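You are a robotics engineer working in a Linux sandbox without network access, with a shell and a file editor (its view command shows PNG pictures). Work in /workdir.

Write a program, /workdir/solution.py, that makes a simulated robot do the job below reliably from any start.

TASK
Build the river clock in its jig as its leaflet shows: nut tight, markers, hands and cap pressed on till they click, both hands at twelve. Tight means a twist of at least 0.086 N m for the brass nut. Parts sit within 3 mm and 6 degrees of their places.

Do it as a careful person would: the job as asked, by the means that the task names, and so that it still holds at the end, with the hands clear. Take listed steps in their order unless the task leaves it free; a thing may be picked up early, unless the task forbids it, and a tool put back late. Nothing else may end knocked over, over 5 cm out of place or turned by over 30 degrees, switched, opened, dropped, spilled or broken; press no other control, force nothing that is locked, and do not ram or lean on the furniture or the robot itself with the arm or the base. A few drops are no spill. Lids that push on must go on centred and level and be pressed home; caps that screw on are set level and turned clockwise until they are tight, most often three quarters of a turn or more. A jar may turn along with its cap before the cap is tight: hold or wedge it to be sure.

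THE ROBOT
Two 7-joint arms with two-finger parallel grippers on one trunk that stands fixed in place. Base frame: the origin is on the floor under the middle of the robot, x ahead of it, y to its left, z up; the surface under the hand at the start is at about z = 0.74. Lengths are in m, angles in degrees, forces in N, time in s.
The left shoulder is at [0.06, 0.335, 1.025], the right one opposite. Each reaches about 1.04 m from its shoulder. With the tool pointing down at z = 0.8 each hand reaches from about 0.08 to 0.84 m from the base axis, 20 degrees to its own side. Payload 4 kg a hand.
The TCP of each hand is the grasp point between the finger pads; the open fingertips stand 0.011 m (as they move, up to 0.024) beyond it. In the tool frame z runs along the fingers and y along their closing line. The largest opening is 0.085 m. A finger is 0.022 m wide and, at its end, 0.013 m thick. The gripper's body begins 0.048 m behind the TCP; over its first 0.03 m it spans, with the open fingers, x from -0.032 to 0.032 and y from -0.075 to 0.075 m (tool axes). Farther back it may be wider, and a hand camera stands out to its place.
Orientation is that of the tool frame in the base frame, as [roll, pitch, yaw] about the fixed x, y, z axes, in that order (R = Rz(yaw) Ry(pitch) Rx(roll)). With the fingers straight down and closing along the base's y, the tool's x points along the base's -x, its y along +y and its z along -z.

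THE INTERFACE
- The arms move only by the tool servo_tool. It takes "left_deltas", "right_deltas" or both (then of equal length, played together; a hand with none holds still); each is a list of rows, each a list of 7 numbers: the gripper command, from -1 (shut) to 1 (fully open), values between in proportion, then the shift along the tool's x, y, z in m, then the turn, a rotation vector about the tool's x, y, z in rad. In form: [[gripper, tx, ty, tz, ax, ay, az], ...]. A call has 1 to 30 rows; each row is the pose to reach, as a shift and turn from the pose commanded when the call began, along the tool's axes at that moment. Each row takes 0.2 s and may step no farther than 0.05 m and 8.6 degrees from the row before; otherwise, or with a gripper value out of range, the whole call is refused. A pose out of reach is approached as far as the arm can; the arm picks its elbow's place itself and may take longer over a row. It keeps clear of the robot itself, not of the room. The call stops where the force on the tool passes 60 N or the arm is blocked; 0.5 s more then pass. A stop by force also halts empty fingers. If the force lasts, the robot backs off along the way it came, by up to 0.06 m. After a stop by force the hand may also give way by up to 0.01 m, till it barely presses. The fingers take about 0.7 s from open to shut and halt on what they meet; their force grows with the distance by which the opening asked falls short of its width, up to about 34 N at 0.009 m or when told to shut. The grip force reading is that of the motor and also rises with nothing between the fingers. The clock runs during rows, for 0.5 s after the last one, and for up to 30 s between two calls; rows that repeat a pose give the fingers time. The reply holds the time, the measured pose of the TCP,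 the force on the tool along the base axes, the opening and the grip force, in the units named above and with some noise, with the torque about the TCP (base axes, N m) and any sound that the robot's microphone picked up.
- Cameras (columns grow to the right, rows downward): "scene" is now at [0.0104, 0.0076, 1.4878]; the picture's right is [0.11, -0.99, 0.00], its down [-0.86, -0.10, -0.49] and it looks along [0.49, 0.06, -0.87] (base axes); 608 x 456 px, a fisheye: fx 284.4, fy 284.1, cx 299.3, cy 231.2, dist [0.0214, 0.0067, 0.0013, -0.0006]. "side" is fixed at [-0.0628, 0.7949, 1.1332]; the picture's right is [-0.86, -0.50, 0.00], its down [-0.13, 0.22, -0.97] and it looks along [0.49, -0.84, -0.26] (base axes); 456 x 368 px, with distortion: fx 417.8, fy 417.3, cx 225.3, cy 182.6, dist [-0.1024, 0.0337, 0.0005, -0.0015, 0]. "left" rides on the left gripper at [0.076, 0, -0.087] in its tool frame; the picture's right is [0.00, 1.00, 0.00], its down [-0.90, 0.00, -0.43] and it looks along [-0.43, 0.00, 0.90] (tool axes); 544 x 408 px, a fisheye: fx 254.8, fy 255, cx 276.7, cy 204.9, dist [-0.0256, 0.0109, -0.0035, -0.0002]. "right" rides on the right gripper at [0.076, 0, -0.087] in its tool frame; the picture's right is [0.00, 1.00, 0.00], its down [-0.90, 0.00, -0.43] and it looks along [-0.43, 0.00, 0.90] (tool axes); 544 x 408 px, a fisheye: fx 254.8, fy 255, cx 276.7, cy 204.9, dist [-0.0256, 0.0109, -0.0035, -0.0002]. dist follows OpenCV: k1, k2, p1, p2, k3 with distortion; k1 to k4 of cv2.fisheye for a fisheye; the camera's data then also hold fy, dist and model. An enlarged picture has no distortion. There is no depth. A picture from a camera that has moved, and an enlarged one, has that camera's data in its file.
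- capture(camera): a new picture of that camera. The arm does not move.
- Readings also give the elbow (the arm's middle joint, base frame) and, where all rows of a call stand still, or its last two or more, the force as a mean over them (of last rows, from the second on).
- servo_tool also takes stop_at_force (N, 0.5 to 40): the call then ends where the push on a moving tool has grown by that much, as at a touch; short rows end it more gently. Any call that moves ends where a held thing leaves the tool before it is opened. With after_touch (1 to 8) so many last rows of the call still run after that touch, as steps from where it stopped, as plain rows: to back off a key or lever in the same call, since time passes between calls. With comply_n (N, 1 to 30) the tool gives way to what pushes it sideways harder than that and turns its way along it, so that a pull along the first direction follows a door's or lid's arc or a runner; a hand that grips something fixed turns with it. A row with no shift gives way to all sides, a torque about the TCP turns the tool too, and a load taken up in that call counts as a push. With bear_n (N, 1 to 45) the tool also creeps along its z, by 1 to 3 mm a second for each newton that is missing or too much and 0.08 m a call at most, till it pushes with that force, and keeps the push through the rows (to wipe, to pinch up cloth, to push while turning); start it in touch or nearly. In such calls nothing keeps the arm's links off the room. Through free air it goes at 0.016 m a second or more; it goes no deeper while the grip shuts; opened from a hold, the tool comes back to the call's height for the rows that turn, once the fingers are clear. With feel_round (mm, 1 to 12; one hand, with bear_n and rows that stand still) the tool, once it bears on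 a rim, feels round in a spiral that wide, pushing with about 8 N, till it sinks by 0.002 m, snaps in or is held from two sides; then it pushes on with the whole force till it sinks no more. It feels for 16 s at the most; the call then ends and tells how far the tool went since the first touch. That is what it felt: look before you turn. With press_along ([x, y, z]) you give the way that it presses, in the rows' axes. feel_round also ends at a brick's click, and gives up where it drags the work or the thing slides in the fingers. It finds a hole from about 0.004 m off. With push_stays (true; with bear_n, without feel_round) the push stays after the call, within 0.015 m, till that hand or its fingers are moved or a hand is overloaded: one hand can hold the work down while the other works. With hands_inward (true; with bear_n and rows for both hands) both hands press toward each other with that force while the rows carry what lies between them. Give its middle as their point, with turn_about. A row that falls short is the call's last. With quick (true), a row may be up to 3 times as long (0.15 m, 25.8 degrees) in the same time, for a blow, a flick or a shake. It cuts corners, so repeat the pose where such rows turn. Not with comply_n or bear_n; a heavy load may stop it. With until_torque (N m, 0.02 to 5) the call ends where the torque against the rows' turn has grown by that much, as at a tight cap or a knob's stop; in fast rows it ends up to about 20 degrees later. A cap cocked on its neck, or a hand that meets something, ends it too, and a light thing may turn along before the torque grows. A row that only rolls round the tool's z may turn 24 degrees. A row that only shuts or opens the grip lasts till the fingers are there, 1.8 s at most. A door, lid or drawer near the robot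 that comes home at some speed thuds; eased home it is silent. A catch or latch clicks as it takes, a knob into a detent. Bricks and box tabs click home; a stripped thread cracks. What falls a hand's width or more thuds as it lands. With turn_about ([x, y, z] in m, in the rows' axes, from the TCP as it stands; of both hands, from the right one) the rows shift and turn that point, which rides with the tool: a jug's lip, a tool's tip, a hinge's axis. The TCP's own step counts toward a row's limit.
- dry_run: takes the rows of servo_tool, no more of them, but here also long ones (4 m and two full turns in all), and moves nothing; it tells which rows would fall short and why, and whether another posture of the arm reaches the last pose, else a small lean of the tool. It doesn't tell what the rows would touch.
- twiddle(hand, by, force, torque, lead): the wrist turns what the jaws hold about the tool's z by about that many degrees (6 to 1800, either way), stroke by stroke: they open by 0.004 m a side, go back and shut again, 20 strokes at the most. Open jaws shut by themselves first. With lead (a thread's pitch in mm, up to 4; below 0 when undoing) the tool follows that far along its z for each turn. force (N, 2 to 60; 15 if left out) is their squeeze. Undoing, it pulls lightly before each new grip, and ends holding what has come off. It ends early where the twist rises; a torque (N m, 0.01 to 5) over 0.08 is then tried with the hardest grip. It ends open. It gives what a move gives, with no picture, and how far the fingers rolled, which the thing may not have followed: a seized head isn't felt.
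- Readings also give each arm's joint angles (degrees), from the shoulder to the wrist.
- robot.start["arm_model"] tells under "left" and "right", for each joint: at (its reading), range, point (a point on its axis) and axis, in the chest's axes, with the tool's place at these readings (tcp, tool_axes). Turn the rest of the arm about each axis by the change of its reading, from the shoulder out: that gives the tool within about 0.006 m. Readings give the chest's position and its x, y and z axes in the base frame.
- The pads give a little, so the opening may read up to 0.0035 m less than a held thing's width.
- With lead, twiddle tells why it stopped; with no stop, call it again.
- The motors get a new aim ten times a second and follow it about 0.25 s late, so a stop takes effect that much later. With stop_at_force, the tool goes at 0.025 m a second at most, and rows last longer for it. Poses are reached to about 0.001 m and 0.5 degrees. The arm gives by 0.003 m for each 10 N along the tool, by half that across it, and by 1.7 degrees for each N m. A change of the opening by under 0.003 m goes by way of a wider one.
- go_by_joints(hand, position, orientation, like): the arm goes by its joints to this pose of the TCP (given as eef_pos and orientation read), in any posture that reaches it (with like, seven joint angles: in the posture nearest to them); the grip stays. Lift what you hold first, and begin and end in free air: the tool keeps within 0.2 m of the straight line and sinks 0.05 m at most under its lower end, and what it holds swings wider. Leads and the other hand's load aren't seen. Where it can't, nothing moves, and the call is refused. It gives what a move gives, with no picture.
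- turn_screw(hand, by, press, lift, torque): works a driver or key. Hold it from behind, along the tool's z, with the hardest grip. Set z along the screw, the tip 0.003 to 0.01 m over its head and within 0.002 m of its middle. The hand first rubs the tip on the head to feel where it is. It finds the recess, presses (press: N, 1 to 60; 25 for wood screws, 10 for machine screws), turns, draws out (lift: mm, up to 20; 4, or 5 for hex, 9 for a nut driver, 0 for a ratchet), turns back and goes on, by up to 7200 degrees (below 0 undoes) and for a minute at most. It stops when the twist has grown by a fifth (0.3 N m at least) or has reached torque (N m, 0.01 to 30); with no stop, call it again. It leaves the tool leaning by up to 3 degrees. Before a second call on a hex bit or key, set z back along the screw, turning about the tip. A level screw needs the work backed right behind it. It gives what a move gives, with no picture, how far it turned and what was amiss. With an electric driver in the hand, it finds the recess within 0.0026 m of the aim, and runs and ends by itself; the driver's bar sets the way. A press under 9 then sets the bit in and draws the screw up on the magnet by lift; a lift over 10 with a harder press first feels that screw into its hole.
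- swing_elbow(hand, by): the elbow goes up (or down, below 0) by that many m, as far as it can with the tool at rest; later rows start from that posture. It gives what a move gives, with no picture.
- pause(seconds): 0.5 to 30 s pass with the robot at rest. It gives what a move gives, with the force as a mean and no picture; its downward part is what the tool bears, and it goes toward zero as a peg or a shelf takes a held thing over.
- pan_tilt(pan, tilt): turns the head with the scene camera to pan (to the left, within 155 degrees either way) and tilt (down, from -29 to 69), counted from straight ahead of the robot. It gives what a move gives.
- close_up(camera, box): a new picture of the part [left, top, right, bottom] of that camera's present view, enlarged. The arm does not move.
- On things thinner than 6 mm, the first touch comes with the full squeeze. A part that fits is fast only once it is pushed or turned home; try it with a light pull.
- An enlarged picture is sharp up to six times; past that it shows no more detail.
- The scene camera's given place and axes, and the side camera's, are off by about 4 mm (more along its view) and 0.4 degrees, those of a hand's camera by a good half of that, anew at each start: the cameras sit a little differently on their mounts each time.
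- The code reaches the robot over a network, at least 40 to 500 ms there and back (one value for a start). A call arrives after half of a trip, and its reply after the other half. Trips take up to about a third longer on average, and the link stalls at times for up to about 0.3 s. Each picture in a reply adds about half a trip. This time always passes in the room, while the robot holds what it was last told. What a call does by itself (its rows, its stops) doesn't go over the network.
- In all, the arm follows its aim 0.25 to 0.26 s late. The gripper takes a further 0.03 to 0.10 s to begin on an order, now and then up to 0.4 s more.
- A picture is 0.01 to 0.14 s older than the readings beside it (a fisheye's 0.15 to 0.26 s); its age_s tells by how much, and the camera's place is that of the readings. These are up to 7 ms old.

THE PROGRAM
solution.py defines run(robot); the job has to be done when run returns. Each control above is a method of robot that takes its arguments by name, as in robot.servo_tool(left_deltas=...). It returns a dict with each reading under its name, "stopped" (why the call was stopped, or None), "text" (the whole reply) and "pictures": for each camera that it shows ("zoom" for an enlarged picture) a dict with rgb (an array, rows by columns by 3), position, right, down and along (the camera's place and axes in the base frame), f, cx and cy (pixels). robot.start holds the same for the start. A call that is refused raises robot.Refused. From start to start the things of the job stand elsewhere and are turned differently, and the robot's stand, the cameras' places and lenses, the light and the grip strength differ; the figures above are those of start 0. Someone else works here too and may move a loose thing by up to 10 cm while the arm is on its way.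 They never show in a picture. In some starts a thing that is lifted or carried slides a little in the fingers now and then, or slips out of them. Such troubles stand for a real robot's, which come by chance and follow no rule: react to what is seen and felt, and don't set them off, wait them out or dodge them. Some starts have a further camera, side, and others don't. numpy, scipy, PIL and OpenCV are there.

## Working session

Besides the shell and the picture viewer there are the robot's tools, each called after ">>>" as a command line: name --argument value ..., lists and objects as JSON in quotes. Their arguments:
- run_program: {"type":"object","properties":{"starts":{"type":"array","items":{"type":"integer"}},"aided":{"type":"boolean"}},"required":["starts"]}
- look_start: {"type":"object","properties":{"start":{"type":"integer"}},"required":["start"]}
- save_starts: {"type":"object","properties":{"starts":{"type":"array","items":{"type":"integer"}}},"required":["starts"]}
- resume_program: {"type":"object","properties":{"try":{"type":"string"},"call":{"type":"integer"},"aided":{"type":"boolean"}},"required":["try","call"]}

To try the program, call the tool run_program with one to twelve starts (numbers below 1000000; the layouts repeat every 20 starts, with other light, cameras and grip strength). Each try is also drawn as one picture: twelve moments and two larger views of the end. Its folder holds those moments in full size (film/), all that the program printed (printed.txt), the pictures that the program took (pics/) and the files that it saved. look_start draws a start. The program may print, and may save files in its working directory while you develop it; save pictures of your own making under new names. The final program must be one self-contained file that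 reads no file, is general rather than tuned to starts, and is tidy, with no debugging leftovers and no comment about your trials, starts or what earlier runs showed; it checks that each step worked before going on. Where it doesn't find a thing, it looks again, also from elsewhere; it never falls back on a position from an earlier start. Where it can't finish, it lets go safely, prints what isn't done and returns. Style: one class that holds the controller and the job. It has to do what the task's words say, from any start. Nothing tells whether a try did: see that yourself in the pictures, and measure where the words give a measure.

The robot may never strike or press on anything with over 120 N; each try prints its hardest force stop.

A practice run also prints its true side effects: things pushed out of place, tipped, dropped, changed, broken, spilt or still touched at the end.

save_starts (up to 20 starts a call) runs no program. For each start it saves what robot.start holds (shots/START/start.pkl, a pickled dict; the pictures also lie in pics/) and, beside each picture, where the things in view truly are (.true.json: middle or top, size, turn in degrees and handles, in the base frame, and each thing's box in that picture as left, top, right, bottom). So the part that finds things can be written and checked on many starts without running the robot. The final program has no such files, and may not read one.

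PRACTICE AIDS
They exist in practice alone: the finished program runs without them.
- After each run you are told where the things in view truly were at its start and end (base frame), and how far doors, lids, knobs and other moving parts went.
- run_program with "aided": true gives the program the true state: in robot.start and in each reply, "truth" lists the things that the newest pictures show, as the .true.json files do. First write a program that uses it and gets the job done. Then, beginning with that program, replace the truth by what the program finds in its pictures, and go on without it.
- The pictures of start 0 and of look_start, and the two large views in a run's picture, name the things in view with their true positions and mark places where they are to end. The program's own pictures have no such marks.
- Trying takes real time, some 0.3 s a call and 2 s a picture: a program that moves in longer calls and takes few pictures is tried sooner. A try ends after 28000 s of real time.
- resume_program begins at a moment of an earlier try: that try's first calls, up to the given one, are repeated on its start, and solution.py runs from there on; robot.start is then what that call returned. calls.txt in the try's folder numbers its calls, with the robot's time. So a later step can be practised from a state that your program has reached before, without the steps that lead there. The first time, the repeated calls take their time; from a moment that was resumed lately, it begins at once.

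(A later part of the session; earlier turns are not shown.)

```bash
cd /workdir; sed -n 520,1000p dev/clock.py
```

```text
    near = np.ones((3, 3), "u1")
    change = np.maximum(now - cv2.dilate(then, near), cv2.erode(then, near) - now).max(-1)
    mask = (change > 0.12) & ~tray_green(picture) & (picture[..., 1] > 1) & (before[..., 1] > 1)
    for part, pose in known:
        behind = through(view.origin, points, pose[2] + part.top / 2)
        mask &= beside(part_block(part, pose), behind) > 3 * MM
    mask = ndimage.binary_closing(mask, np.ones((3, 3)))
    return [blob.centre for blob in blobs(mask, picture, points, 40, 2500)]


def spot_parts(views, parts):
    """Pairs of a part and its rough pose, for those of the parts that lie on the green trays.

    The yaw of a round part is the one to grip it with.
    """
    picture, points = top_view(views, TRAY + 4 * MM)
    tray = tray_green(picture)
    found = blobs(ndimage.binary_fill_holes(tray) & ~tray, picture, points, 60, 1500)
    if not found or not parts:
        return []
    shade = np.median(picture[tray][:, 1])
    looks = np.array([[blob.length, blob.width, np.log(blob.colour[0] / shade),
                       np.log(blob.colour[0] / blob.colour[2])] for blob in found])
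    unlike = np.array([np.linalg.norm((looks - part.looks) / [4, 4, 0.3, 0.3], axis=1)
                       for part in parts]).clip(0, 3)
    pairs = []
    for row, column in zip(*linear_sum_assignment(unlike ** 2)):
        part, blob = parts[row], found[column]
        if unlike[row, column] < 3:
            yaw = blob.yaw if part.blade.size else 90 if part.stem else 120
            pairs.append((part, np.r_[at(blob.centre - part.middle[0] * toward(yaw), TRAY), yaw]))
    return pairs


class ClockBuilder:
    """The controller of both arms, and the job."""

    def __init__(self, robot):
        self.robot = robot
        self.state = dict(robot.start)
        self.lens = dict(robot.start["pictures"])
        self.aim = {hand: self.pose(hand) for hand in PARKING}
        self.gap = {hand: FULL_OPENING for hand in PARKING}
        self.taken_from = {}
        self.camera_shift = {camera: np.zeros(3) for camera in ("left", "right", "scene")}
        self.jig = self.axis = self.twelve = self.clasp = self.vacated = None
        self.views, self.reference, self.trays = [], [], []
        self.loose = [RUBBER, STEEL, NUT, *[BRASS] * 4, *[MAPLE] * 8, HOUR, MINUTE, CAP]
        self.homes, self.stock, self.mounted = [], [], []
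        self.begin_step()

    def begin_step(self):
        self.clicks, self.misses = 0, []
        self.home = self.laid = self.in_hand = None

    # --- Readings and moves ----------------------------------------------------------------------

    def call(self, control, **arguments):
        reply = getattr(self.robot, control)(**arguments)
        self.state.update(reply)
        self.clicks += any(row.startswith("heard") and ("snap" in row or "click" in row)
                           for row in reply["text"].splitlines())
        return reply

    def pose(self, hand):
        turn = Rotation.from_euler("xyz", self.state[f"{hand}_orientation"], degrees=True)
        return np.array(self.state[f"{hand}_eef_pos"]), turn

    def height(self, hand):
        return self.state[f"{hand}_eef_pos"][2]

    def holds(self, hand, width=None):
        """Whether the fingers are shut on something, or on something of that width."""
        opening = self.state[f"{hand}_opening"]
        fits = opening > 2 * MM if width is None else abs(opening - width) < 2.5 * MM
        return self.gap[hand] == 0 and fits

    def rows(self, hand, poses):
        grip = float(np.clip(2 * self.gap[hand] / FULL_OPENING - 1, -1, 1))
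        origin, back = self.aim[hand][0], self.aim[hand][1].inv()
        return {f"{hand}_deltas": [
            [grip, *back.apply(place - origin).tolist(), *(back * turn).as_rotvec().tolist()]
            for place, turn in poses]}

    def follow(self, hand, poses, **options):
        """Lead the tool through poses; False if it was stopped, which only touch may do."""
        for first in range(0, len(poses), 24):
            leg = poses[first:first + 24]
            reply = self.call("servo_tool", **self.rows(hand, leg), **options)
            self.aim[hand] = leg[-1]
            if reply["stopped"] or "out of reach" in reply["text"]:
                self.aim[hand] = self.pose(hand)
                if not (options and reply["stopped"]):
                    raise RuntimeError(f"the {hand} arm: {reply['stopped'] or 'out of reach'}")
                return False
        return True

    def anchor(self, hand, place=None):
        """Tell the arm its pose in full; after a touch it is only roughly known what it aims at."""
        place, turn = self.aim[hand][0] if place is None else place, self.aim[hand][1]
        self.call("go_by_joints", hand=hand, position=place.tolist(),
                  orientation=turn.as_euler("xyz", degrees=True).tolist(),
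                  like=list(self.state[f"{hand}_joint angles"]))
        self.aim[hand] = (place, turn)

    def move(self, hand, place, turn=None, step=0.04, **options):
        end = (np.array(place), self.aim[hand][1] if turn is None else turn)
        return self.follow(hand, line(hand, [self.aim[hand], end], step), **options)

    def shift(self, hand, by, step=0.04, **options):
        return self.move(hand, self.aim[hand][0] + by, step=step, **options)

    def grip(self, hand, gap):
        """Set the fingers to a gap; 0 shuts them with their whole force."""
        self.gap[hand] = gap
        self.follow(hand, [self.aim[hand]])

    def settle(self, hand, place, turn=None, via=(), step=0.04, **options):
        """Come down on a place ever more slowly, which is how the arm stands most exactly."""
        turn = self.aim[hand][1] if turn is None else turn
        corners = [self.aim[hand], *via]
        over = np.clip(corners[-1][0][2] - place[2], 0, 22 * MM)
        corners.append((place + over * UP, turn))
        last = [(place + share * over * UP, turn) for share in (0.65, 0.4, 0.2, 0.08, 0)]
        return self.follow(hand, line(hand, corners, step) + last, **options)

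    def travel(self, hand, place, turn, gap=None):
        """Go up, across over everything on the bench and down to a place."""
        self.rise(hand, CRUISE)
        if gap is not None:
            self.gap[hand] = gap
        self.settle(hand, place, turn, [(at(place, max(CRUISE, place[2] + 22 * MM)), turn)])

    def rise(self, hand, z):
        """Go straight up to a height, gently at first."""
        place, turn = self.aim[hand]
        if place[2] < z - 5 * MM:
            clear = (at(place, min(z, place[2] + 15 * MM)), turn)
            self.follow(hand, line(hand, [(place, turn), clear], 5.1 * MM)
                        + line(hand, [clear, (at(place, z), turn)], 0.025))
            self.anchor(hand)

    def bring(self, hand, place, turn, low):
        """Carry a thing low over the bench, so it can't fall far, then up beside the jig and on."""
        start = self.aim[hand][0]
        far = [point for point in np.linspace(at(start, low), at(place, low), 40)
               if apart(point, self.jig) > JIG_BERTH and start[2] < low < place[2]]
        self.rise(hand, low if far else place[2])
        via = [(far[-1], turn), (at(far[-1], place[2]), turn)] if far else []
        self.settle(hand, place, turn, via, step=0.02)

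    def park(self, hand):
        place, turn = np.array(PARKING[hand]), tool(INWARD[hand])
        if np.linalg.norm(self.aim[hand][0] - place) > 0.02:
            self.rise(hand, CRUISE)
            self.move(hand, place, turn)

    def probe(self, hand, depth, force, step=2.5 * MM):
        """Go down by a depth, but no farther than a touch of that force; whether it touched."""
        return not self.shift(hand, -depth * UP, step, stop_at_force=force)

    def bear(self, hand, force, **options):
        """Let the tool sink until it bears on something with a force."""
        place = self.aim[hand][0]
        if not self.follow(hand, [self.aim[hand]] * 15, bear_n=force, **options) or options:
            place = self.pose(hand)[0]
        self.anchor(hand, at(place, self.height(hand)))

    def lower(self, hand, place, entry, force=3):
        """Bring the TCP down to within entry of a place, feeling for the way where held up."""
        clicks, start = self.clicks, self.aim[hand][0]
        self.move(hand, at(place, start[2] - 8 * MM), step=3 * MM)
        tries, options = 3, {}
        while self.height(hand) > place[2] + entry and self.clicks == clicks:
            before = self.height(hand)
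            self.bear(hand, force, **options)
            if not self.holds(hand):
                raise RuntimeError("it slipped out of the fingers")
            held_up = before - self.height(hand) < 2 * MM
            tries -= held_up
            if tries < 0:
                raise RuntimeError("it didn't go down to its seat")
            if held_up and options:
                self.anchor(hand, at(place, self.height(hand) + 2 * MM))
            options = {"feel_round": 3} if held_up else {}

    def take(self, hand, width=None):
        """Shut the fingers on a thing, or on a thing of that width."""
        gap = self.gap[hand]
        self.grip(hand, 0)
        self.taken_from[hand] = (self.pose(hand), gap)
        if not self.holds(hand, width):
            self.grip(hand, gap)
            raise RuntimeError("the fingers missed it")

    def put_back(self, hand):
        """Set what the hand holds down where it was taken from, and let go."""
        if self.holds(hand):
            (place, turn), gap = self.taken_from[hand]
            self.travel(hand, place + 0.025 * UP, turn)
            self.probe(hand, 0.027, 4)
            self.grip(hand, gap)

    # --- Looking ---------------------------------------------------------------------------------

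    def look(self, camera, point, half):
        """A close-up of what lies within half of a point."""
        lens = self.lens[camera]
        if camera == "scene":
            origin = lens["position"]
            axes = np.array([lens["right"], lens["down"], lens["along"]]).T
        else:
            tcp, turn = self.pose(camera)
            origin, axes = tcp + turn.apply(CAMERA_PLACE), (turn * CAMERA_TURN).as_matrix()
        ray = (point - origin) @ axes
        aside = np.hypot(*ray[:2]) + 1e-9
        middle = [lens["cx"], lens["cy"]] + lens["f"] * np.arctan2(aside, ray[2]) * ray[:2] / aside
        reach = max(30, lens["f"] * half / np.linalg.norm(ray))
        size = np.array(lens["rgb"].shape[1::-1])
        box = np.r_[np.clip(middle - reach, 0, size - 20), np.clip(middle + reach, 20, size)]
        zoom = self.call("close_up", camera=camera, box=box.astype(int).tolist())["pictures"]["zoom"]
        view = SimpleNamespace(
            rgb=zoom["rgb"], f=zoom["f"], centre=np.array([zoom["cx"], zoom["cy"]]),
            axes=np.array([zoom["right"], zoom["down"], zoom["along"]]).T)
        if camera == "scene":
            view.origin = zoom["position"] + self.camera_shift[camera]
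        else:
            view.origin = (origin + zoom["position"]) / 2 + turn.apply(self.camera_shift[camera])
            view.tcp = view.origin - turn.apply(CAMERA_PLACE + self.camera_shift[camera])
            view.in_tool = turn.inv().as_matrix() @ view.axes
        return view

    def look_from(self, hand, eye, yaw, point, half, gap=None):
        """A close-up of a point from the hand's camera, which is brought to eye."""
        self.travel(hand, eye - tool(yaw).apply(CAMERA_PLACE), tool(yaw), gap)
        return self.look(hand, point, half)

    def look_down(self, hand, point, over, half, gap=None):
        return self.look_from(hand, point + over * UP, INWARD[hand], point, half, gap)

    def calibrate(self, hand):
        """Learn from the sight of its own fingers how the hand's camera sits on its mount."""
        shifts = []
        for gap in (0.06, 0.03):
            self.grip(hand, gap)
            tcp, turn = self.pose(hand)
            view = self.look(hand, tcp + turn.apply(0.02 * UP), gap / 2 + 0.02)
            view.origin, view.axes = CAMERA_PLACE, view.in_tool
            pose, score = fit(view, finger_outline(self.state[f"{hand}_opening"]), [0, 0, 0, 0],
                              [8 * MM, 8 * MM, 8 * MM, 0], MM)
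            if score > FOUND:
                shifts.append(-pose[:3])
        if not shifts:
            raise RuntimeError(f"the {hand} camera doesn't show its fingers")
        self.camera_shift[hand] = np.mean(shifts, 0)

    def head_views(self):
        for hand in PARKING:
            self.park(hand)
        self.views = [self.look("scene", np.array([0.48, y, TRAY]), 0.22)
                      for y in (0.34, 0.07, -0.2)]
        return self.views

    def surveys(self, hand):
        """Views of the bench: the last ones, new ones from the head, then some from the hand."""
        yield self.views
        yield self.head_views()
        side = np.sign(PARKING[hand][1])
        yield [self.look_down(hand, np.array([x, 0.05 + side * y, TRAY]), 0.38, 0.2)
               for x, y in ((0.4, 0.25), (0.57, 0.25), (0.57, 0.03), (0.4, 0.03))]

    def rounds(self):
        """Views that can be repeated: the head's, then what the dial hides from the head."""
        self.gap["right"] = 0.03
        yield self.head_views()
        for offset in ((0.06, -0.24, 0.33), (0.15, 0, 0.33)):
            eye = self.jig[:3] + offset
            yield [self.look_from("right", eye, 0, at(eye - [0.06, 0, 0], TRAY), 0.22)]

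    # --- The jig and the movement ----------------------------------------------------------------

    def prepare(self):
        """Bring the arms clear of the room and of the head's view, and find the jig."""
        for hand, place in PARKING.items():
            self.call("go_by_joints", hand=hand, position=list(place),
                      orientation=[180, 0, INWARD[hand]], like=ELBOW_UP)
            self.aim[hand] = self.pose(hand)
        self.call("pan_tilt", pan=6, tilt=58)
        self.lens["scene"] = self.call("capture", camera="scene")["pictures"]["scene"]
        for views in self.surveys("left"):
            rough = spot_jig(views) if views else None
            if rough is None:
                continue
            self.look_down("left", at(rough, POCKET), 0.217, 0.12)
            self.calibrate("left")
            view = self.look("left", at(rough, POCKET), 0.12)
            self.jig, score = fit(view, jig_outline(), rough, [0.025, 0.025, 0, 5], 3 * MM)
            if score > 0.6 * FOUND:
                if views is self.views:
                    self.camera_shift["scene"] += (self.jig - rough)[:3]
                    for view in views:
                        view.origin = view.origin + (self.jig - rough)[:3]
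                return
        raise RuntimeError("it isn't to be seen")

    def movement_grip(self, movement, dial):
        """The yaw, width and fingertip height of a grip that has room round the movement."""
        def room(yaw):
            ends = [movement[:3] + reach * toward(yaw + 90) for reach in np.linspace(-.06, .06, 7)]
            return min(min(apart(end, dial) - DIAL_RADIUS - 0.02,
                           outside(yawed(-self.jig[3]).apply(end - self.jig[:3]),
                                   (-0.1, -0.085), (0.08, 0.085))) for end in ends)

        for yaw in wrap(movement[3], 90) + np.array([-90, 0]):
            if room(yaw) > 0:
                return yaw, CASE_WIDTH, BENCH + CASE_HEIGHT / 2
        return wrap(bearing(movement - dial) + 90, 180) - 90, BUSH_WIDTH, BENCH + 22 * MM

    def fetch_movement(self):
        for views in self.surveys("left"):
            movement, dial = spot_movement(views), spot_dial(views)
            if movement is None or dial is None:
                continue
            yaw, width, z = self.movement_grip(movement, dial)
            self.travel("left", at(movement, BENCH + 0.1), tool(yaw), width + 0.019)
            view = self.look("left", at(movement, BENCH + CASE_HEIGHT), 0.06)
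            movement, score = fit_solid(view, case_outline, movement, [0.012, 0.012, 0, 9], 2 * MM)
            if score < 1.3 * FOUND:
                continue
            if width == CASE_WIDTH:
                yaw += wrap(movement[3] - yaw, 90)
            if not self.settle("left", at(movement, z + fingertip(width)), tool(yaw),
                               [(at(movement, BENCH + 0.09), tool(yaw))], stop_at_force=8):
                raise RuntimeError("the fingers met something on their way down")
            self.take("left", width)
            self.shift("left", 0.022 * UP, step=5 * MM)
            overhang = DIAL_RADIUS + 0.05 - apart(movement, dial)
            if overhang > 0:
                self.shift("left", overhang * toward(bearing(movement - dial)), step=0.01)
            return
        raise RuntimeError("it isn't to be seen")

    def set_movement(self):
        if not self.holds("left"):
            self.fetch_movement()
        (taken, turn), gap = self.taken_from["left"]
        self.vacated = at(taken, BENCH)
        yaw = bearing(turn.apply([1, 0, 0]))
        drop = taken[2] - BENCH
        over = at(self.jig, POSTS + 0.02 + drop)
        self.bring("left", over, tool(yaw + wrap(self.jig[3] - yaw, 90)), over[2])
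        self.settle("left", at(self.jig, POCKET + 0.018 + drop))
        self.lower("left", at(self.jig, POCKET + drop), 2.5 * MM, 6)
        self.grip("left", gap - 7 * MM)
        self.park("left")

    def check_movement(self):
        self.look_down("right", at(self.jig, POCKET), 0.217, 0.12)
        self.calibrate("right")
        view = self.look("right", at(self.jig, POCKET + CASE_HEIGHT), 0.05)
        movement, score = fit_solid(view, case_outline, [*at(self.jig, POCKET), self.jig[3]],
                                    [8 * MM, 8 * MM, 0, 10], 2 * MM)
        if score < FOUND or apart(movement, self.jig) > 4.5 * MM:
            raise RuntimeError("it isn't in the pocket")
        self.axis = movement[:3]
        self.reference = [next(self.rounds())]

    # --- The dial --------------------------------------------------------------------------------

    def clasp_side(self, dial):
        """Where the right hand is to bear on the rim, as an angle from twelve o'clock.

        Both hands must keep off the flat and the jig's posts, and within the arms' reach.
        """
        def cost(side):
            fingers = yawed(-self.jig[3]).apply(
                dial[:3] + 0.115 * toward(dial[3] + side) - self.jig[:3])
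            room = apart(np.abs(fingers), (49.5 * MM, 49.5 * MM))
            return abs(side + dial[3] + 105) + abs(side + 90) / 2 + 3000 * max(0, 0.06 - room)

        return min(range(-130, -49, 5), key=cost)

    def clasp_pose(self, hand, clasp):
        """The pose of a tool whose open fingers lean against the dial's rim.

        clasp: x and y of the dial, height of the fingertips, bearing of the right hand and
        distance of the fingertips from the middle
        """
        side = clasp[3] + 180 * (hand == "left")
        turn = tool(side + 180) * Rotation.from_euler("y", CLASP_LEAN, degrees=True)
        tips = clasp[:3] + clasp[4] * toward(side)
        return tips - turn.apply([11 * MM, 0, fingertip(CLASP_GAP)]), turn

    def carry(self, clasps):
        """Lead both hands through clasps."""
        for first in range(0, len(clasps), 30):
            leg = clasps[first:first + 30]
            paths = {hand: [self.clasp_pose(hand, clasp) for clasp in leg] for hand in PARKING}
            reply = self.call("servo_tool", **self.rows("left", paths["left"]),
                              **self.rows("right", paths["right"]))
            if reply["stopped"] or "out of reach" in reply["text"]:
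                self.aim = {hand: self.pose(hand) for hand in PARKING}
                raise RuntimeError(f"both arms: {reply['stopped'] or 'out of reach'}")
            self.aim = {hand: paths[hand][-1] for hand in PARKING}
            self.clasp = leg[-1]

    def carry_by(self, step, x=0, y=0, z=0, yaw=0, reach=0):
        """Move both hands as one and let them come to rest."""
        change = np.array([x, y, z, yaw, reach])
        count = int(np.linalg.norm(change * [1, 1, 1, 0.002, 1]) / step) + 1
        shares = [*np.arange(1, count + 1) / count, 1, 1]
        self.carry([self.clasp + share * change for share in shares])

    def squeeze(self):
        """Bring the hands together until they press on the rim with the right force."""
        for _ in range(8):
            push = np.subtract(self.state["right_ft_force"], self.state["left_ft_force"]) / 2
            missing = CLASP_FORCE - push @ toward(self.clasp[3])
            if abs(missing) < 2.5:
                return
            self.carry_by(1.5 * MM, reach=-np.clip(missing * 0.6 * MM, -3 * MM, 4 * MM))
        raise RuntimeError("the hands don't get hold of it")

    def unclasp(self):
        """Part the hands and lift them. The robot halts once it notices that the dial is gone."""
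        for _ in range(3):
            with suppress(RuntimeError):
                self.carry_by(1.5 * MM, reach=DIAL_RADIUS + 8 * MM - self.clasp[4])
                break
        self.carry_by(8 * MM, z=CRUISE - self.clasp[2])
        self.clasp = None

    def fetch_dial(self):
        """Clasp the dial between both hands; return its pose."""
        for views in self.surveys("left"):
            dial = spot_dial(views)
            if dial is None:
                continue
            self.park("right")
            view = self.look_down("left", dial[:3], 0.217, 0.115, CLASP_GAP)
            dial, score = fit_dial(view, dial[:3], 0.015)
            if score < FOUND:
                continue
            dial[3] = wrap(dial[3])
            self.clasp = np.array([*at(dial, CRUISE), dial[3] + self.clasp_side(dial),
                                   DIAL_RADIUS + 6 * MM])
            for hand in PARKING:
                self.gap[hand] = CLASP_GAP
                self.rise(hand, CRUISE)
                self.settle(hand, *self.clasp_pose(hand, self.clasp))
            tips = max(dial[2] - DIAL_THICKNESS - 6 * MM, BENCH + 11 * MM)
            self.carry_by(0.02, z=dial[2] + 0.02 - CRUISE)
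            self.carry_by(5 * MM, z=tips - self.clasp[2])
            self.carry_by(2 * MM, reach=-0.012)
            self.squeeze()
            return dial
        raise RuntimeError("it isn't to be seen")

    def carry_dial(self, dial, goal):
        """Lift the dial higher than the shaft and carry it over a goal; return its pose."""
        over = np.array([*at(goal, SHAFT_TIP + 0.015 + DIAL_THICKNESS), goal[3]])
        x, y, z, yaw = over - dial
        self.carry_by(4 * MM, z=z)
        self.squeeze()
        self.carry_by(0.01, x, y, yaw=yaw)
        return self.see_dial(over, 0.015)

    def see_dial(self, guess, span):
        """The pose of the dial between the hands."""
        view = self.look("right", guess[:3], 0.13)
        dial, _ = fit(view, dial_outline(), guess, [span, span, 0.012, 6], 3 * MM)
        dial, score = fit(view, dial_outline(), dial, [2 * MM, 2 * MM, 4 * MM, 2], MM)
        if score < 0.5 * FOUND:
            raise RuntimeError("it isn't seen between the hands")
        return dial

    def sway_down(self, depth, width):
        """Lower the dial while it sways through its place from all sides, to find the shaft."""
        count = 30 if width else 8
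        self.carry([self.clasp + [*at(width * np.sin(row * np.pi / 3) * toward(6 * row),
                                      -depth * row / count), 0, 0] for row in range(1, count + 1)])
```

```bash
cd /workdir; sed -n 1000,1500p dev/clock.py
```

```text
                                      -depth * row / count), 0, 0] for row in range(1, count + 1)])

    def set_dial(self):
        home = self.fetch_dial()
        dial = self.carry_dial(home, [*self.axis, self.jig[3]])
        for _ in range(4):
            x, y, _ = self.axis - dial[:3]
            yaw = self.jig[3] - dial[3]
            if np.hypot(x, y) < MM and abs(yaw) < 0.7:
                break
            self.carry_by(2 * MM, x, y, yaw=yaw)
            dial = self.see_dial(dial + [x, y, 0, yaw], 4 * MM)
        step = THREAD_TOP + DIAL_THICKNESS
        self.carry_by(2 * MM, z=step + 5 * MM - dial[2])
        dial[2], held_up = step + 5 * MM, False
        while dial[2] > FACE + 3 * MM and dial[2] - self.clasp[2] < DIAL_THICKNESS + 0.02:
            depth = min(0.011, dial[2] - FACE + 2 * MM)
            self.sway_down(depth, 3 * MM * (held_up or dial[2] > step - 2 * MM))
            before, dial = dial[2], self.see_dial(dial - [0, 0, depth / 2, 0], 3 * MM)
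            held_up = before - dial[2] < depth / 2
        seated = dial[2] < FACE + 6 * MM
        if not seated:
            dial = self.carry_dial(dial, home)
            self.carry_by(3 * MM, z=max(home[2] - dial[2], BENCH + 0.012 - self.clasp[2]))
        self.unclasp()
        self.park("left")
        if not seated:
            raise RuntimeError("it didn't go down to its seat")

    def check_dial(self, marked=False):
        view = self.look_down("right", at(self.axis, FACE), 0.217, 0.115)
        dial, score = fit(view, dial_outline(marked), [*at(self.axis, FACE), self.jig[3]],
                          [6 * MM, 6 * MM, 4 * MM, 10], 2 * MM)
        if (score < FOUND or apart(dial, self.axis) > 4 * MM or abs(dial[2] - FACE) > 3 * MM
                or abs(dial[3] - self.jig[3]) > 5.5):
            raise RuntimeError("the dial doesn't sit right in the jig")
        if self.twelve is None:
            self.reference = list(self.rounds())
        self.axis, self.twelve = dial[:3], dial[3]

    # --- Fetching a small part -------------------------------------------------------------------

    def guesses(self, part):
        """Rough poses of a part on its tray, from ever newer looks at the bench."""
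        for number, views in enumerate(self.surveys("right")):
            if number or not self.stock:
                self.stock = spot_parts(views, self.loose)
            if len(self.stock) > len(self.homes) and any(kind.stem for kind, _ in self.stock):
                self.homes, self.trays = list(self.stock), spot_trays(views, self.stock)
            for index, (kind, pose) in enumerate(self.stock):
                if kind is part:
                    del self.stock[index]
                    yield pose
                    break

    def see(self, part, guess, span, turn):
        """The pose of an upright small part near a guess, its score and the view."""
        guess = np.array(guess)
        view = self.look("right", guess[:3] + part.middle[0] * toward(guess[3]),
                         0.04 + part.middle[0] / 2)
        return *fit_solid(view, partial(part_outline, part), guess,
                          [span, span, 0, turn if part.blade.size else 0], 1.5 * MM), view

    def grasp(self, part, guess):
        """Grip an upright part near a guess, at just the right height; False if it isn't there."""
        width = 2 * part.radius
        self.travel("right", guess[:3] + 0.055 * UP, tool(guess[3]), width + 0.011)
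        pose, score, _ = self.see(part, guess, 0.01, 12)
        if score < FOUND:
            return False
        if self.home is None:
            self.home = pose[:3]
        place = pose[:3] + (part.bite + fingertip(width)) * UP
        for _ in range(5):
            if not self.settle("right", place, tool(pose[3]), stop_at_force=6):
                self.bear("right", 2)
                if self.height("right") > place[2] - min(part.bite, 0) + 2 * MM:
                    raise RuntimeError("the fingers met something on their way down")
                break
            if np.linalg.norm((self.pose("right")[0] - place) * [0.4, 0.4, 1]) < 0.8 * MM:
                break
            self.anchor("right", place + 3 * MM * UP)
        self.take("right", width)
        tcp, turn = self.pose("right")
        self.in_hand, self.misses = turn.inv().apply(pose[:3] - tcp) * [1, 0, 1], []
        return True

    def obtain(self, part, target):
        """Get a part into the fingers; False if it turns out to be on its target already."""
        if self.clicks:
            return False
        if self.home is None:
            if any(self.grasp(part, guess) for guess in self.guesses(part)):
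                return True
            self.home = target[:3]
        return self.retrieve(part, target)

    # --- A small part that has gone astray -------------------------------------------------------

    def obstacles(self):
        """What stands on the bench by now."""
        def on_jig(x, y):
            return self.jig[:3] + yawed(self.jig[3]).apply([x, y, 0]) * MM

        blocks = [block(on_jig(-9.5, 0), TRAY, half=(90 * MM, 85 * MM), yaw=self.jig[3]),
                  block(self.jig, POCKET + 5 * MM, half=(38 * MM, 38 * MM), yaw=self.jig[3]),
                  block(self.jig, RUBBER.seat, half=(28 * MM, 28 * MM), yaw=self.jig[3]),
                  block(self.axis, SHAFT_TIP, BUSH_WIDTH / 2), *self.trays]
        blocks += [block(on_jig(x, y), POSTS, 7 * MM) for x in (-49.5, 49.5) for y in (-49.5, 49.5)]
        blocks += [block(on_jig(-84, y), POSTS + 11 * MM, 5 * MM) for y in (-26, 26)]
        blocks += [block(pose, HOLDER, 0.65 * part.radius) for part, pose in self.homes]
        blocks += [part_block(part, pose) for part, pose in self.stock + self.mounted]
        if self.twelve is not None:
            blocks.append(block(self.axis, FACE, DIAL_RADIUS, bottom=FACE - DIAL_THICKNESS))
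        return blocks

    def ground(self, point):
        """The height of what lies under a point."""
        return max([BENCH] + [one.top for one in self.obstacles()
                              if beside(one, point) < 0 and one.top < point[2] + 3 * MM])

    def sightings(self, part, target):
        """Rough places where a part may have come to lie, the likeliest first."""
        if self.laid is not None:
            yield self.laid
        way, obstacles = np.linspace(self.home, target[:3], 20), self.obstacles()
        for number, (earlier, views) in enumerate(zip(self.reference, self.rounds())):
            places = []
            for view, before in zip(views, earlier):
                for point in spot_changes(view, before, self.mounted):
                    sight = through(view.origin, point, np.arange(SHAFT_TIP, BENCH, -MM)[:, None])
                    free = np.cumsum(overlap(obstacles, sight) > 2.5 * MM) == 0
                    places.append(sight[max(0, free.sum() - 7)])
            yield from sorted(places, key=lambda place: min(apart(place, one) for one in way))
            if number == 0:
                yield target[:3] + (part.entry / 2) * UP + yawed(target[3]).apply(part.middle)
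                yield self.home + part.middle

    def examine(self, part, guess):
        """Look at a place from two sides, clear of the dial, and fit a part to what is there."""
        def eyes(option):
            way, near = option
            return [at(guess, CRUISE - CAMERA_PLACE[2]) + reach * toward(way)
                    for reach in (near, near + 0.13)]

        def cost(option):
            sights = [through(eye, guess, z) for eye in eyes(option)
                      for z in (FACE - DIAL_THICKNESS, FACE) if z > guess[2] + 0.01]
            return (sum(max(0, DIAL_RADIUS + 0.015 - apart(sight, self.axis)) for sight in sights)
                    + sum(outside(eye, (0.33, -0.25), (0.6, 0.25)) for eye in eyes(option))
                    + option[1] / 10 + abs(wrap(option[0], 180)) / 1e5)

        option = min(itertools.product(range(0, 360, 30), (-0.05, 0, 0.05, 0.1)), key=cost)
        views = [self.look_from("right", eye, (option[0] + 90) % 180, guess, 0.045 + part.middle[0],
                                0.03) for eye in eyes(option)]
        return fit_tumbled(views, part, guess)

    def search(self, part, target):
        """How and where a part lies."""
        examined = []
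        for guess in self.sightings(part, target):
            if all(np.linalg.norm(guess - other) > 8 * MM for other in examined):
                examined.append(guess)
                found = self.examine(part, guess)
                other = any(kind is part and apart(found.origin, pose) < 5 * MM
                            for kind, pose in self.stock + self.mounted)
                if found.score > FOUND and not other:
                    self.laid = found.middle
                    return found
        self.laid = None
        raise RuntimeError("it isn't to be seen")

    def plan_grip(self, part, found):
        """A grip that has room and, if it can, lets the tool stand the part up by leaning."""
        head = found.origin + part.wall / 2 * found.up
        under = part.wall / 2 * abs(found.up[2]) + part.radius * np.hypot(*found.up[:2])
        floor = max(self.ground(found.middle) - 0.5 * MM, head[2] - under - 2 * MM)
        above = max(head[2] - floor, under + 0.5 * MM)
        grips = []
        for turned, lean, aside in itertools.product(range(0, 360, 15), np.arange(-50, 51, 12.5),
                                                     np.arange(-7, 8, 3.5) * MM):
            yaw = 45 + wrap(found.yaw + turned - 45)
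            sin, cos = np.sin(np.radians(lean)), np.cos(np.radians(lean))
            depth = (above - 11 * MM * abs(sin) - aside * sin) / cos
            turn = tool(yaw, lean)
            up = turn.inv().apply(found.up)
            upright = np.degrees(np.arctan2(up[0], -up[2]))
            later = np.clip(upright, LEAST_LEAN, MOST_LEAN) if abs(up[1]) < 0.6 else 0
            askew = abs(np.sin(np.radians(turned))) if part.blade.size else abs(up[1])
            cost = (150 * min(askew, 1 if part.blade.size else 0.5) + abs(upright - later) / 2
                    + abs(lean) / 3 + max(0, later - 45) / 2 + abs(yaw - 90) / 30
                    + abs(aside) / MM + 8 * max(0, min(3 * MM, under) - depth) / MM)
            grips.append(SimpleNamespace(
                cost=cost, turn=turn, yaw=yaw, later=later, plain=lean == 0 and abs(aside) < MM,
                tips=at(head, floor + above) - turn.apply([aside, 0, -depth]),
                gap=max(2 * part.radius, (part.top + part.stem) * abs(up[1])) + 0.011))
        hull = np.array([grip.tips + grip.turn.apply(gripper_hull(grip.gap)) for grip in grips])
        depths = overlap(self.obstacles() + KEEP_OUT, hull).max(1)
        for grip, depth in zip(grips, depths):
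            grip.cost += 40 * max(0, depth / MM - 1) + 60 * sum(
                apart(miss.tips, grip.tips) < 0.01 and abs(wrap(miss.yaw - grip.yaw)) < 20
                for miss in self.misses)
        return min(grips, key=lambda grip: grip.cost)

    def pick_up(self, part, found, grip):
        """Take a part however it lies; False if a light pull doesn't move it."""
        place = grip.tips - grip.turn.apply(fingertip(2 * part.radius) * UP)
        back = grip.turn.apply(-UP)
        self.travel("right", place + 0.07 * back, grip.turn, grip.gap)
        if self.move("right", place + 0.012 * back, step=5 * MM, stop_at_force=4):
            self.move("right", place, step=2 * MM, stop_at_force=3)
        self.take("right")
        tcp, turn = self.pose("right")
        self.in_hand, self.laid = turn.inv().apply(found.origin - tcp) * [1, 0, 1], None
        self.anchor("right", tcp)
        if not self.shift("right", 8 * MM * back, 1.5 * MM, stop_at_force=5):
            stuck = self.holds("right")
            self.grip("right", grip.gap)
            self.shift("right", 0.06 * back, 0.01)
            if stuck:
                return False
            raise RuntimeError("it slipped out of the fingers")
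        self.shift("right", 0.06 * back, 0.01)
        return True

    def lay_down(self, part, lean=0):
        """Set the held part down, with the tool at a lean, on a flat place that has room."""
        if part is RUBBER:
            rest = self.vacated
        elif part.blade.size or part is CAP:
            rest = at(self.trays[0].centre, HOLDER)
        else:
            rest = at(self.axis, FACE) + 0.043 * toward(self.twelve - 45)
        turn = tool(LEAN_YAW, lean)
        self.travel("right", rest + (part.stem + 0.018) * UP - turn.apply(self.in_hand), turn)
        self.probe("right", 0.035, 2.5, 1.5 * MM)
        self.grip("right", self.state["right_opening"] + 0.01)
        self.shift("right", turn.apply(-0.04 * UP), 6 * MM)
        self.laid, self.misses = rest + 7 * MM * UP, []

    def retrieve(self, part, target):
        """Find a part again, stand it up and grip it; False if it is on its target."""
        if self.holds("right"):
            self.lay_down(part)
        for _ in range(4):
            found = self.search(part, target)
            upright = found.up[2] > 0.95
            arrived = (upright and apart(found.origin, target) < 3 * MM
                       and found.origin[2] < part.seat + part.entry + 3 * MM
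                       and not (part.blade.size and abs(wrap(found.yaw - target[3])) > 3))
            grip = self.plan_grip(part, found)
            self.misses.append(grip)
            if arrived and len(self.misses) == 1:
                return False
            levels = [self.ground(found.middle) + part.stem]
            levels += [TRAY for kind, pose in self.homes
                       if kind is part and apart(found.origin, pose) < 5 * MM]
            level = min(levels, key=lambda z: abs(z - found.origin[2]))
            if (upright and grip.plain and abs(level - found.origin[2]) < 4 * MM
                    and len(self.misses) < 3):
                yaw = 45 + wrap(found.yaw - 45) if part.blade.size else grip.yaw
                if self.grasp(part, np.r_[at(found.origin, level), yaw]):
                    self.laid = None
                    return True
            if self.pick_up(part, found, grip):
                self.lay_down(part, grip.later)
            elif arrived:
                return False
        raise RuntimeError("it won't stand up")

    # --- Setting the small parts -----------------------------------------------------------------

    def offer(self, part, target):
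        """Carry the held part over its target; return the TCP's place for its seat, and a view."""
        drop, yaw = self.in_hand[2], target[3]
        self.bring("right", at(target, SHAFT_TIP + 0.012 + part.stem + drop), tool(yaw),
                   TRAY + 0.014 + max(part.stem, -part.bite / 2) + drop)
        if part.stem:
            self.settle("right", at(target, FACE + 0.012 + part.stem + drop))
        if not self.holds("right", 2 * part.radius):
            raise RuntimeError("it slipped out of the fingers")
        tcp, turn = self.pose("right")
        offset = turn.apply(self.in_hand)
        held, score, view = self.see(part, [*(tcp + offset), yaw], 3 * MM, 15)
        if score > FOUND:
            offset = held[:3] - view.tcp
            if part.blade.size:
                self.move("right", self.aim["right"][0], yawed(yaw - held[3]) * turn)
        return at(target[:3] - offset, part.seat + drop), view

    def release(self, part):
        self.grip("right", 2 * part.radius + 5.5 * MM)
        self.laid = None

    def confirm(self, part, target):
        """See from above that a part sits on the shaft; return its pose."""
        self.rise("right", SHAFT_TIP + 0.03)
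        self.gap["right"] = 2 * part.radius + 0.02
        self.settle("right", at(target, SHAFT_TIP + 0.035))
        pose, score, _ = self.see(part, target, 4 * MM, 12)
        if score < 0.6 * FOUND or apart(pose, target) > 2.5 * MM:
            raise RuntimeError("it doesn't sit on the shaft")
        return pose

    def note_set(self, part, pose):
        del self.loose[[kind is part for kind in self.loose].index(True)]
        self.mounted.append((part, pose))

    def on_shaft(self, part, yaw):
        return np.r_[at(self.axis, part.seat), yaw]

    def set_washer(self, part):
        target = self.on_shaft(part, 90)
        if self.obtain(part, target):
            self.lower("right", self.offer(part, target)[0], part.entry)
            self.release(part)
        self.confirm(part, target)
        self.note_set(part, target)

    def start_thread(self, target):
        """Put the held nut on its thread and give it a first turn."""
        self.lower("right", self.offer(NUT, target)[0], NUT.entry)
        if self.height("right") > NUT.seat + 5.5 * MM + self.in_hand[2]:
            self.bear("right", 5, feel_round=3)
        place, turn = self.aim["right"]
        self.follow("right", line("right", [(place, turn), (place, tool(target[3] - 140))], MM),
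                    bear_n=4)
        self.anchor("right", self.pose("right")[0])
        self.grip("right", 2 * NUT.radius + 8 * MM)

    def set_nut(self):
        target = self.on_shaft(NUT, 130)
        height = NUT.seat + 3 * MM + fingertip(2 * NUT.radius)
        if self.obtain(NUT, target):
            self.start_thread(target)
        else:
            self.travel("right", at(target, height), tool(target[3] - 140), 2 * NUT.radius + 8 * MM)
        for _ in range(9):
            self.aim["right"] = (self.aim["right"][0], tool(target[3] - 140))
            self.anchor("right", at((self.pose("right")[0] + target[:3]) / 2, height))
            reply = self.call("twiddle", hand="right", by=360, force=15, torque=NUT_TORQUE,
                              lead=NUT_LEAD)
            self.aim["right"], self.gap["right"] = self.pose("right"), self.state["right_opening"]
            if "rose to the torque" in reply["text"]:
                break
            if abs(self.gap["right"] - 2 * NUT.radius - 8 * MM) > 4 * MM:
                raise RuntimeError("the fingers lost it")
        else:
            raise RuntimeError("it doesn't come tight")
        self.confirm(NUT, target)
        self.note_set(NUT, target)

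    def insert(self, part, place, force=3):
        """Press the held part home until it clicks, and let go of it."""
        self.lower("right", place, part.entry, force)
        if not self.clicks:
            self.probe("right", part.entry + 9 * MM, 15, 1.5 * MM)
        if not (self.clicks or self.holds("right")):
            raise RuntimeError("it slipped out of the fingers")
        self.release(part)

    def press(self, part, target):
        """Press a part home with the fingertips, unless it has clicked."""
        if not self.clicks:
            gap = 2 * part.bore + MM if part.bore else 0
            seated = part.seat + part.top + fingertip(gap)
            self.travel("right", at(target, seated + 0.014), tool(target[3]), gap)
            self.probe("right", 0.022, 20, 1.5 * MM)
            if not self.clicks and abs(self.height("right") - seated) > 1.5 * MM:
                raise RuntimeError("it didn't click")

    def set_marker(self, hour):
        part = marker(hour)
        hole = np.r_[at(self.axis + HOUR_RADIUS * toward(self.twelve - 30 * hour), FACE), 90]
        if self.obtain(part, hole):
            place, view = self.offer(part, hole)
            seen, score = fit(view, arc(hole_radius(hour), 0), hole, [4 * MM, 4 * MM, 0, 0], MM)
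            if score > FOUND:
                place += (seen - hole)[:3]
                self.twelve += wrap(bearing(seen[:3] - self.axis) - bearing(hole[:3] - self.axis)) / 2
            self.insert(part, place)
        self.press(part, hole)
        self.note_set(part, hole)

    def set_on_tip(self, part):
        """Press a hand, pointing to twelve, or the cap onto the shaft."""
        target = self.on_shaft(part, self.jig[3] + (self.twelve - self.jig[3]) / 2
                               if part.blade.size else 90)
        if self.obtain(part, target):
            self.insert(part, self.offer(part, target)[0], 5 if part.blade.size else 3)
        self.press(part, target)
        if abs(self.confirm(part, target)[3] - target[3]) > 5:
            raise RuntimeError("it doesn't point to twelve")
        self.note_set(part, target)

    # --- The job ---------------------------------------------------------------------------------

    def steps(self):
        return [
            ("finding the jig", self.prepare),
            ("movement", self.set_movement),
            ("movement check", self.check_movement),
            ("rubber washer", partial(self.set_washer, RUBBER)),
            ("dial", self.set_dial),
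            ("dial check", self.check_dial),
            ("steel washer", partial(self.set_washer, STEEL)),
            ("nut", self.set_nut),
            ("dial check", self.check_dial),
            *((f"marker {hour}", partial(self.set_marker, hour))
              for hour in (12, 3, 6, 9, 4, 5, 7, 8, 10, 11, 1, 2)),
            ("dial check", partial(self.check_dial, True)),
            ("hour hand", partial(self.set_on_tip, HOUR)),
            ("minute hand", partial(self.set_on_tip, MINUTE)),
            ("cap", partial(self.set_on_tip, CAP)),
        ]

    def attempt(self, name, step):
        """Do a step, anew if it goes wrong; whether it worked."""
        self.begin_step()
        for _ in range(TRIES):
            try:
                step()
                return True
            except (RuntimeError, self.robot.Refused) as trouble:
                print(f"{name}: {trouble}")
        return False

    def clear_away(self, hand):
        self.put_back(hand)
        self.park(hand)

    def build(self):
        steps = self.steps()
        while steps and self.attempt(*steps[0]):
            steps.pop(0)
        for hand in ("right", "left"):
            self.attempt(f"clearing the {hand} hand", partial(self.clear_away, hand))
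        if steps:
            print("Not done:", ", ".join(name for name, _ in steps))
        else:
            print("The clock is built.")


def run(robot):
    ClockBuilder(robot).build()
```

```bash
cd /workdir; ls dev runs | head -120; cat dev/wrap.py; cat dev/mk.py; cat dev/cases.py; cat dev/tr.sh
```

```text
dev:
an3.py
an5.py
arm_model.pkl
ba0.py
base.py
bias.py
cases.py
clock.py
clock_v1.py
clock_v2.py
e1.py
e10.py
e11.py
e12.py
e13.py
e14.py
e15.py
e2.py
e3.py
e4.py
e5.py
e6.py
e7.py
e8.py
e9.py
ed.py
kin.py
meas.py
mk.py
mont.py
ov.py
st.py
tr.sh
vis.py
wrap.py

runs:
002_start0
003_start0
004_start0
005_start0
006_start0
007_start0
008_start0
009_start0
010_start0
011_start0
012_start0
013_start0
014_start0
015_start0
016_start0
017_start0
017_start1
018_start11
018_start13
018_start16
018_start18
018_start19
018_start2
018_start3
018_start4
018_start5
018_start7
018_start8
018_start9
019_start3
020_start3
021_start11
021_start13
021_start14
021_start18
021_start2
021_start3
021_start5
022_start2
023_start2
024_start10
024_start3
025_start3
026_start3
027_start10
028_start10
029_start0
029_start10
030_start0
031_start0
032_start0
033_start1
033_start2
033_start3
033_start4
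033_start5
033_start6
034_start4
035_start4
036_start4
037_start4
038_start4
039_start4


# ================= development wrapper =================
import pickle as _pk, sys as _sys, traceback as _tb, re as _re
_LOG = open('trace.txt', 'w'); _OV = []; _N = [0]; _STEP = ['']
def _log(*a): print(*a, file=_LOG); _LOG.flush()
def _r(v, k=1000): return '[' + ' '.join(f'{x*k:.1f}' for x in v) + ']'
_fit = fit
def fit(view, outline, guess, spans, step):
    pose, score = _fit(view, outline, guess, spans, step)
    f = _sys._getframe(1); name = f.f_code.co_name
    if name == 'fit_solid':
        if 'finer' not in f.f_locals: return pose, score
        guess = f.f_locals['guess']; f = f.f_back; name = f.f_code.co_name
    if name in ('see', 'fit_dial', 'see_dial'): name += '<' + f.f_back.f_code.co_name
    _log(f'    FIT#{len(_OV)} {name} score {score:.2f} at {_r(pose[:3])} yaw {pose[3]:.1f} d {_r(pose[:3]-np.array(guess)[:3])} {pose[3]-guess[3]:.1f}')
    uv = project(view, placed(outline, np.array([pose])))[0, :, 0]
    c = (uv.min(0)+uv.max(0))/2; r = np.ptp(uv, axis=0).max()*0.75+25
    A = np.array([[160/r, 0, 160-160/r*c[0]], [0, 160/r, 160-160/r*c[1]]])
    im = cv2.warpAffine(view.rgb, A, (320, 320), flags=cv2.INTER_AREA)
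    for p in uv @ A[:, :2].T + A[:, 2]: cv2.circle(im, tuple(np.round(p*16).astype(int)), 14, (255, 0, 255), -1, cv2.LINE_AA, 4)
    _OV.append((f'{len(_OV)} {_STEP[0]} {name.split("<")[-1]} {score:.2f}', cv2.imencode('.jpg', im[..., ::-1])[1].tobytes()))
    return pose, score
_NAMES = {id(v): k for k, v in list(globals().items()) if isinstance(v, SimpleNamespace)}
_TRUE = dict(RUBBER='rubber', STEEL='steel', NUT='nut', BRASS='brass hour', MAPLE='maple', HOUR='hour hand', MINUTE='minute', CAP='cap')
_CASES, _CHANGES, _B = [], [], [None]
def _pack(v): return {**vars(v), 'rgb': cv2.imencode('.jpg', v.rgb, [1, 95])[1]}
def _unpack(v): return SimpleNamespace(**{**v, 'rgb': cv2.imdecode(v['rgb'], 1)})
def _things():
    th = _B[0].state.get('truth') or []
    return th['things'] if isinstance(th, dict) else th
_fit_tumbled = fit_tumbled
def fit_tumbled(views, part, guess):
    f = _fit_tumbled(views, part, guess); name = _NAMES[id(part)]
    th = sorted([t for t in _things() if _TRUE[name] in t['name']], key=lambda t: apart(t['centre'], guess))[:1]
    _log(f'    TUMBLED#{len(_CASES)} {name} ev {f.evidence:.0f} score {f.score:.2f} guess {_r(guess)} at {_r(f.middle)} yaw {f.yaw:.0f} tilt {f.tilt:.0f}', *[f"TRUE {_r(t['centre'])} {t['yaw']} {t['tilt']}" for t in th])
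    _CASES.append(dict(part=name, guess=guess, views=[_pack(v) for v in views], found=vars(f), truth=th, step=_STEP[0])); return f
_spot_changes = spot_changes
def spot_changes(view, earlier, known):
    out = _spot_changes(view, earlier, known); _log('    CHANGES', *[_r(p[:2]) for p in out])
    _CHANGES.append(dict(view=_pack(view), earlier=_pack(earlier), known=[(_NAMES[id(p)], q) for p, q in known], step=_STEP[0])); return out
class Logged(ClockBuilder):
    seen = []
    def call(self, control, **kw):
        _N[0] += 1; reply = super().call(control, **kw)
        if 't' in reply and control != 'dry_run' and (_sys._getframe(1).f_code.co_name != 'anchor' or reply['stopped']):
            h = kw.get('hand') or ('left' if 'left_deltas' in kw else 'right'); s = self.state
            f = _sys._getframe(1); names = []
            while f and f.f_code.co_name != 'attempt': names.append(f.f_code.co_name); f = f.f_back
            extra = [l[:110] for l in reply['text'].split('\n') if not l.startswith(('t:', 'left_', 'right_', 'chest', 'head', 'stops so far', 'truth')) and 'joints allow' not in l]
            extra = [_re.sub(r'the force on the tool changed.*', 'touch', e).replace('the commanded pose is now', '') for e in extra if e]
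            o = s[h+'_orientation']
            if 'left_deltas' in kw and 'right_deltas' in kw:
                extra = [f"| r {_r(s['right_eef_pos'])} F{_r(s['right_ft_force'],1)}"] + extra
            _log(f"{_N[0]} t{s['t']} {'<'.join([n for n in names if n not in ('follow','move','carry')][:2])} {h[0]} {_r(s[h+'_eef_pos'])} {o[0]%360:.1f},{o[1]:.1f},{o[2]:.1f} F{_r(s[h+'_ft_force'],1)} op{s[h+'_opening']*1000:.1f}", *extra, *([f"ELBOW {s['right_elbow']}"] if s['right_elbow'][1] < -0.4 else []))
        return reply
    def look(self, camera, point, half):
        v = super().look(camera, point, half)
        self.seen.append((_N[0], _STEP[0], {k: x for k, x in vars(v).items() if k != 'rgb'})); return v
    def plan_grip(self, part, found):
        g = super().plan_grip(part, found); lean = -g.turn.as_euler('xyz', degrees=True)[1]
        _log(f'    PLAN cost {g.cost:.0f} yaw {g.yaw:.0f} lean {lean:.0f} later {g.later:.0f} tips {_r(g.tips)} plain {g.plain} ground {self.ground(found.middle):.3f}'); return g
    countdown = None
    def offer(self, part, target):
        if _STEP[0] not in self.dropped and _re.search(DROP, _STEP[0]):
            self.dropped = self.dropped + (_STEP[0],); rng = np.random.default_rng(int(self.state['t'] * 10))
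            self.countdown = int(rng.integers(2, 5) if rng.random() < 0.2 else rng.integers(5, 38 if part.stem else 30))
        return super().offer(part, target)
    dropped = ()
    def follow(self, hand, poses, **options):
        if self.countdown is not None and hand == 'right':
            if self.countdown >= len(poses) and not options: self.countdown -= len(poses)
            else:
                n = 0 if options else self.countdown; self.countdown = None
                if n > 20: super().follow(hand, poses[:n - 5]); poses, n = poses[n - 5:], 5
                poses = (list(poses) + [poses[-1]] * 4)[:n + 4]; rows = self.rows(hand, poses)
                for row in rows['right_deltas'][n:]: row[0] = 2 * (self.state['right_opening'] + 0.008) / FULL_OPENING - 1
                _log('    DROP at', _r(poses[n][0])); self.call('servo_tool', **rows); self.aim[hand] = poses[-1]
                self.gap[hand] = self.state['right_opening']; self.rise(hand, self.aim[hand][0][2] + 0.02); self.grip(hand, 0)
                raise RuntimeError('forced drop')
        return super().follow(hand, poses, **options)
    def steps(self):
        return super().steps()[FIRST:LAST]
    def attempt(self, name, step):
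        self.count = getattr(self, 'count', -1) + 1; _STEP[0] = name
        d = {k: v for k, v in vars(self).items() if k not in ('robot', 'lens', 'views', 'reference')}
        d['state'] = {k: v for k, v in self.state.items() if k not in ('pictures', 'truth')}
        d['loose'] = [_NAMES[id(p)] for p in self.loose]
        for k in ('stock', 'homes', 'mounted'): d[k] = [(_NAMES[id(p)], q) for p, q in d[k]]
        if self.count < 7 or self.count == FIRST: REFS[self.count] = ([_pack(v) for v in self.views], [[_pack(v) for v in g] for g in self.reference])
        STATES[self.count] = (_N[0], _pk.dumps(d))
        _log(f'== step {self.count} {name} after call {_N[0]}')
        def traced():
            try: step()
            except Exception as e:
                _log('!! ', name, repr(e))
                raise
        ok = super().attempt(name, traced)
        if not ok and GO_ON and name.startswith(('rubber', 'steel', 'nut', 'marker', 'hour', 'minute', 'cap')):
            print('SKIPPED', name); super().attempt('clear', partial(self.put_back, 'right')); return True
        return ok
STATES, REFS = {}, {}; GO_ON = True
def restore(robot):
    old = _pk.load(open(RESUME, 'rb')); b = Logged.__new__(Logged); _N[0], d = old['states'][FIRST]; vars(b).update(_pk.loads(d))
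    views, ref = old['refs'][max(k for k in old['refs'] if k <= FIRST)]
    b.robot, b.lens, b.views, b.reference = robot, old['lens'], [_unpack(v) for v in views], [[_unpack(v) for v in g] for g in ref]; b.count -= 1
    b.loose = [globals()[n] for n in b.loose]
    for k in ('stock', 'homes', 'mounted'): setattr(b, k, [(globals()[n], q) for n, q in getattr(b, k)])
    return b
def run(robot):
    b = _B[0] = restore(robot) if RESUME else Logged(robot)
    try: b.build()
    except Exception: print(_tb.format_exc()[-900:])
    print('t', b.state.get('t'), 'calls', _N[0])
    _pk.dump(dict(states=STATES, refs=REFS, lens=b.lens, ov=_OV, seen=b.seen, cases=_CASES, changes=_CHANGES), open('dev.pkl', 'wb'))
"""mk.py [first] [last] [resume run folder]: build the logged solution.py"""
import sys,pickle,os
a=sys.argv[1:]+[None]*3
first=int(a[0] or 0); last=int(a[1]) if a[1] and a[1]!='-' else None; res=a[2] and f'/workdir/runs/{a[2]}/dev.pkl'
drop=os.environ.get("DROP","^$"); extra=open(os.environ['EXTRA']).read() if 'EXTRA' in os.environ else ''
open('/workdir/solution.py','w').write(open('/workdir/dev/clock.py').read()+f'\nFIRST, LAST, RESUME, DROP = {first}, {last}, {res!r}, {drop!r}\n'+open('/workdir/dev/wrap.py').read()+extra)
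if res: print('call',pickle.load(open(res,'rb'))['states'][first][0])
"""cases.py RUNGLOB [from] [to] [refit]: montage of the tumbled fits"""
import sys,pickle,glob,time,cv2,numpy as np
sys.path.insert(0,'/workdir/dev')
import clock; from clock import *
from mont import montage
def unpack(v): return SimpleNamespace(**{**v,'rgb':cv2.imdecode(v['rgb'],1)})
def load(pat):
    out=[]
    for d in sorted(glob.glob(f'/workdir/runs/{pat}')):
        for i,c in enumerate(pickle.load(open(d+'/dev.pkl','rb')).get('cases',[])): out.append({**c,'id':f"{d.split('/')[-1].replace('_start',':')}#{i}"})
    return out
def tiles(views,part,f,size=190):
    ims=[]
    for v in views:
        o=tumbled_outline(part,tumbled(f.yaw,f.tilt),v.origin-f.middle); uv=project(v,o[:,0]+f.middle)
        c=project(v,f.middle); r=v.f*(0.022+part.middle[0])/np.linalg.norm(v.origin-f.middle); k=size/2/r
        A=np.array([[k,0,size/2-k*c[0]],[0,k,size/2-k*c[1]]]); im=cv2.warpAffine(v.rgb,A,(size,size),flags=cv2.INTER_AREA)
        for p in (uv@A[:,:2].T+A[:,2])[::2]: cv2.circle(im,tuple(np.round(p*16).astype(int)),10,(255,0,255),-1,cv2.LINE_AA,4)
        ims.append(im)
    return np.concatenate(ims,1)
if __name__=='__main__':
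    a=sys.argv[1:]+[None]*3; cs=load(a[0])[int(a[1] or 0):int(a[2] or 999)]; ims=[];labs=[]
    for c in cs:
        part=getattr(clock,c['part']); views=[unpack(v) for v in c['views']]
        f=fit_tumbled(views,part,c['guess']) if a[3] else SimpleNamespace(**c['found'])
        t=c['truth'][0] if c['truth'] else None
        ims.append(tiles(views,part,f)); labs.append(f"{c['id'].split(':')[1]} {c['part'][:3]} s{f.score:.2f} e{f.evidence:.0f} t{f.tilt:.0f}"+(f"/{t['tilt']} d{np.linalg.norm(f.middle-t['centre'])*1000:.0f}" if t else ''))
    montage(ims,'/tmp/m.png',4,None,labs)
#!/bin/bash
# tr.sh run first_step last_step
sed -n "/== step $2 /,/== step $3 /p" /workdir/runs/$1/trace.txt | sed 's/stopped in row/row/; s/(right hand)://; s/the right tool went since the first touch/went/; s/ 180.0,/ 180,/' | cut -c1-${4:-170}
```

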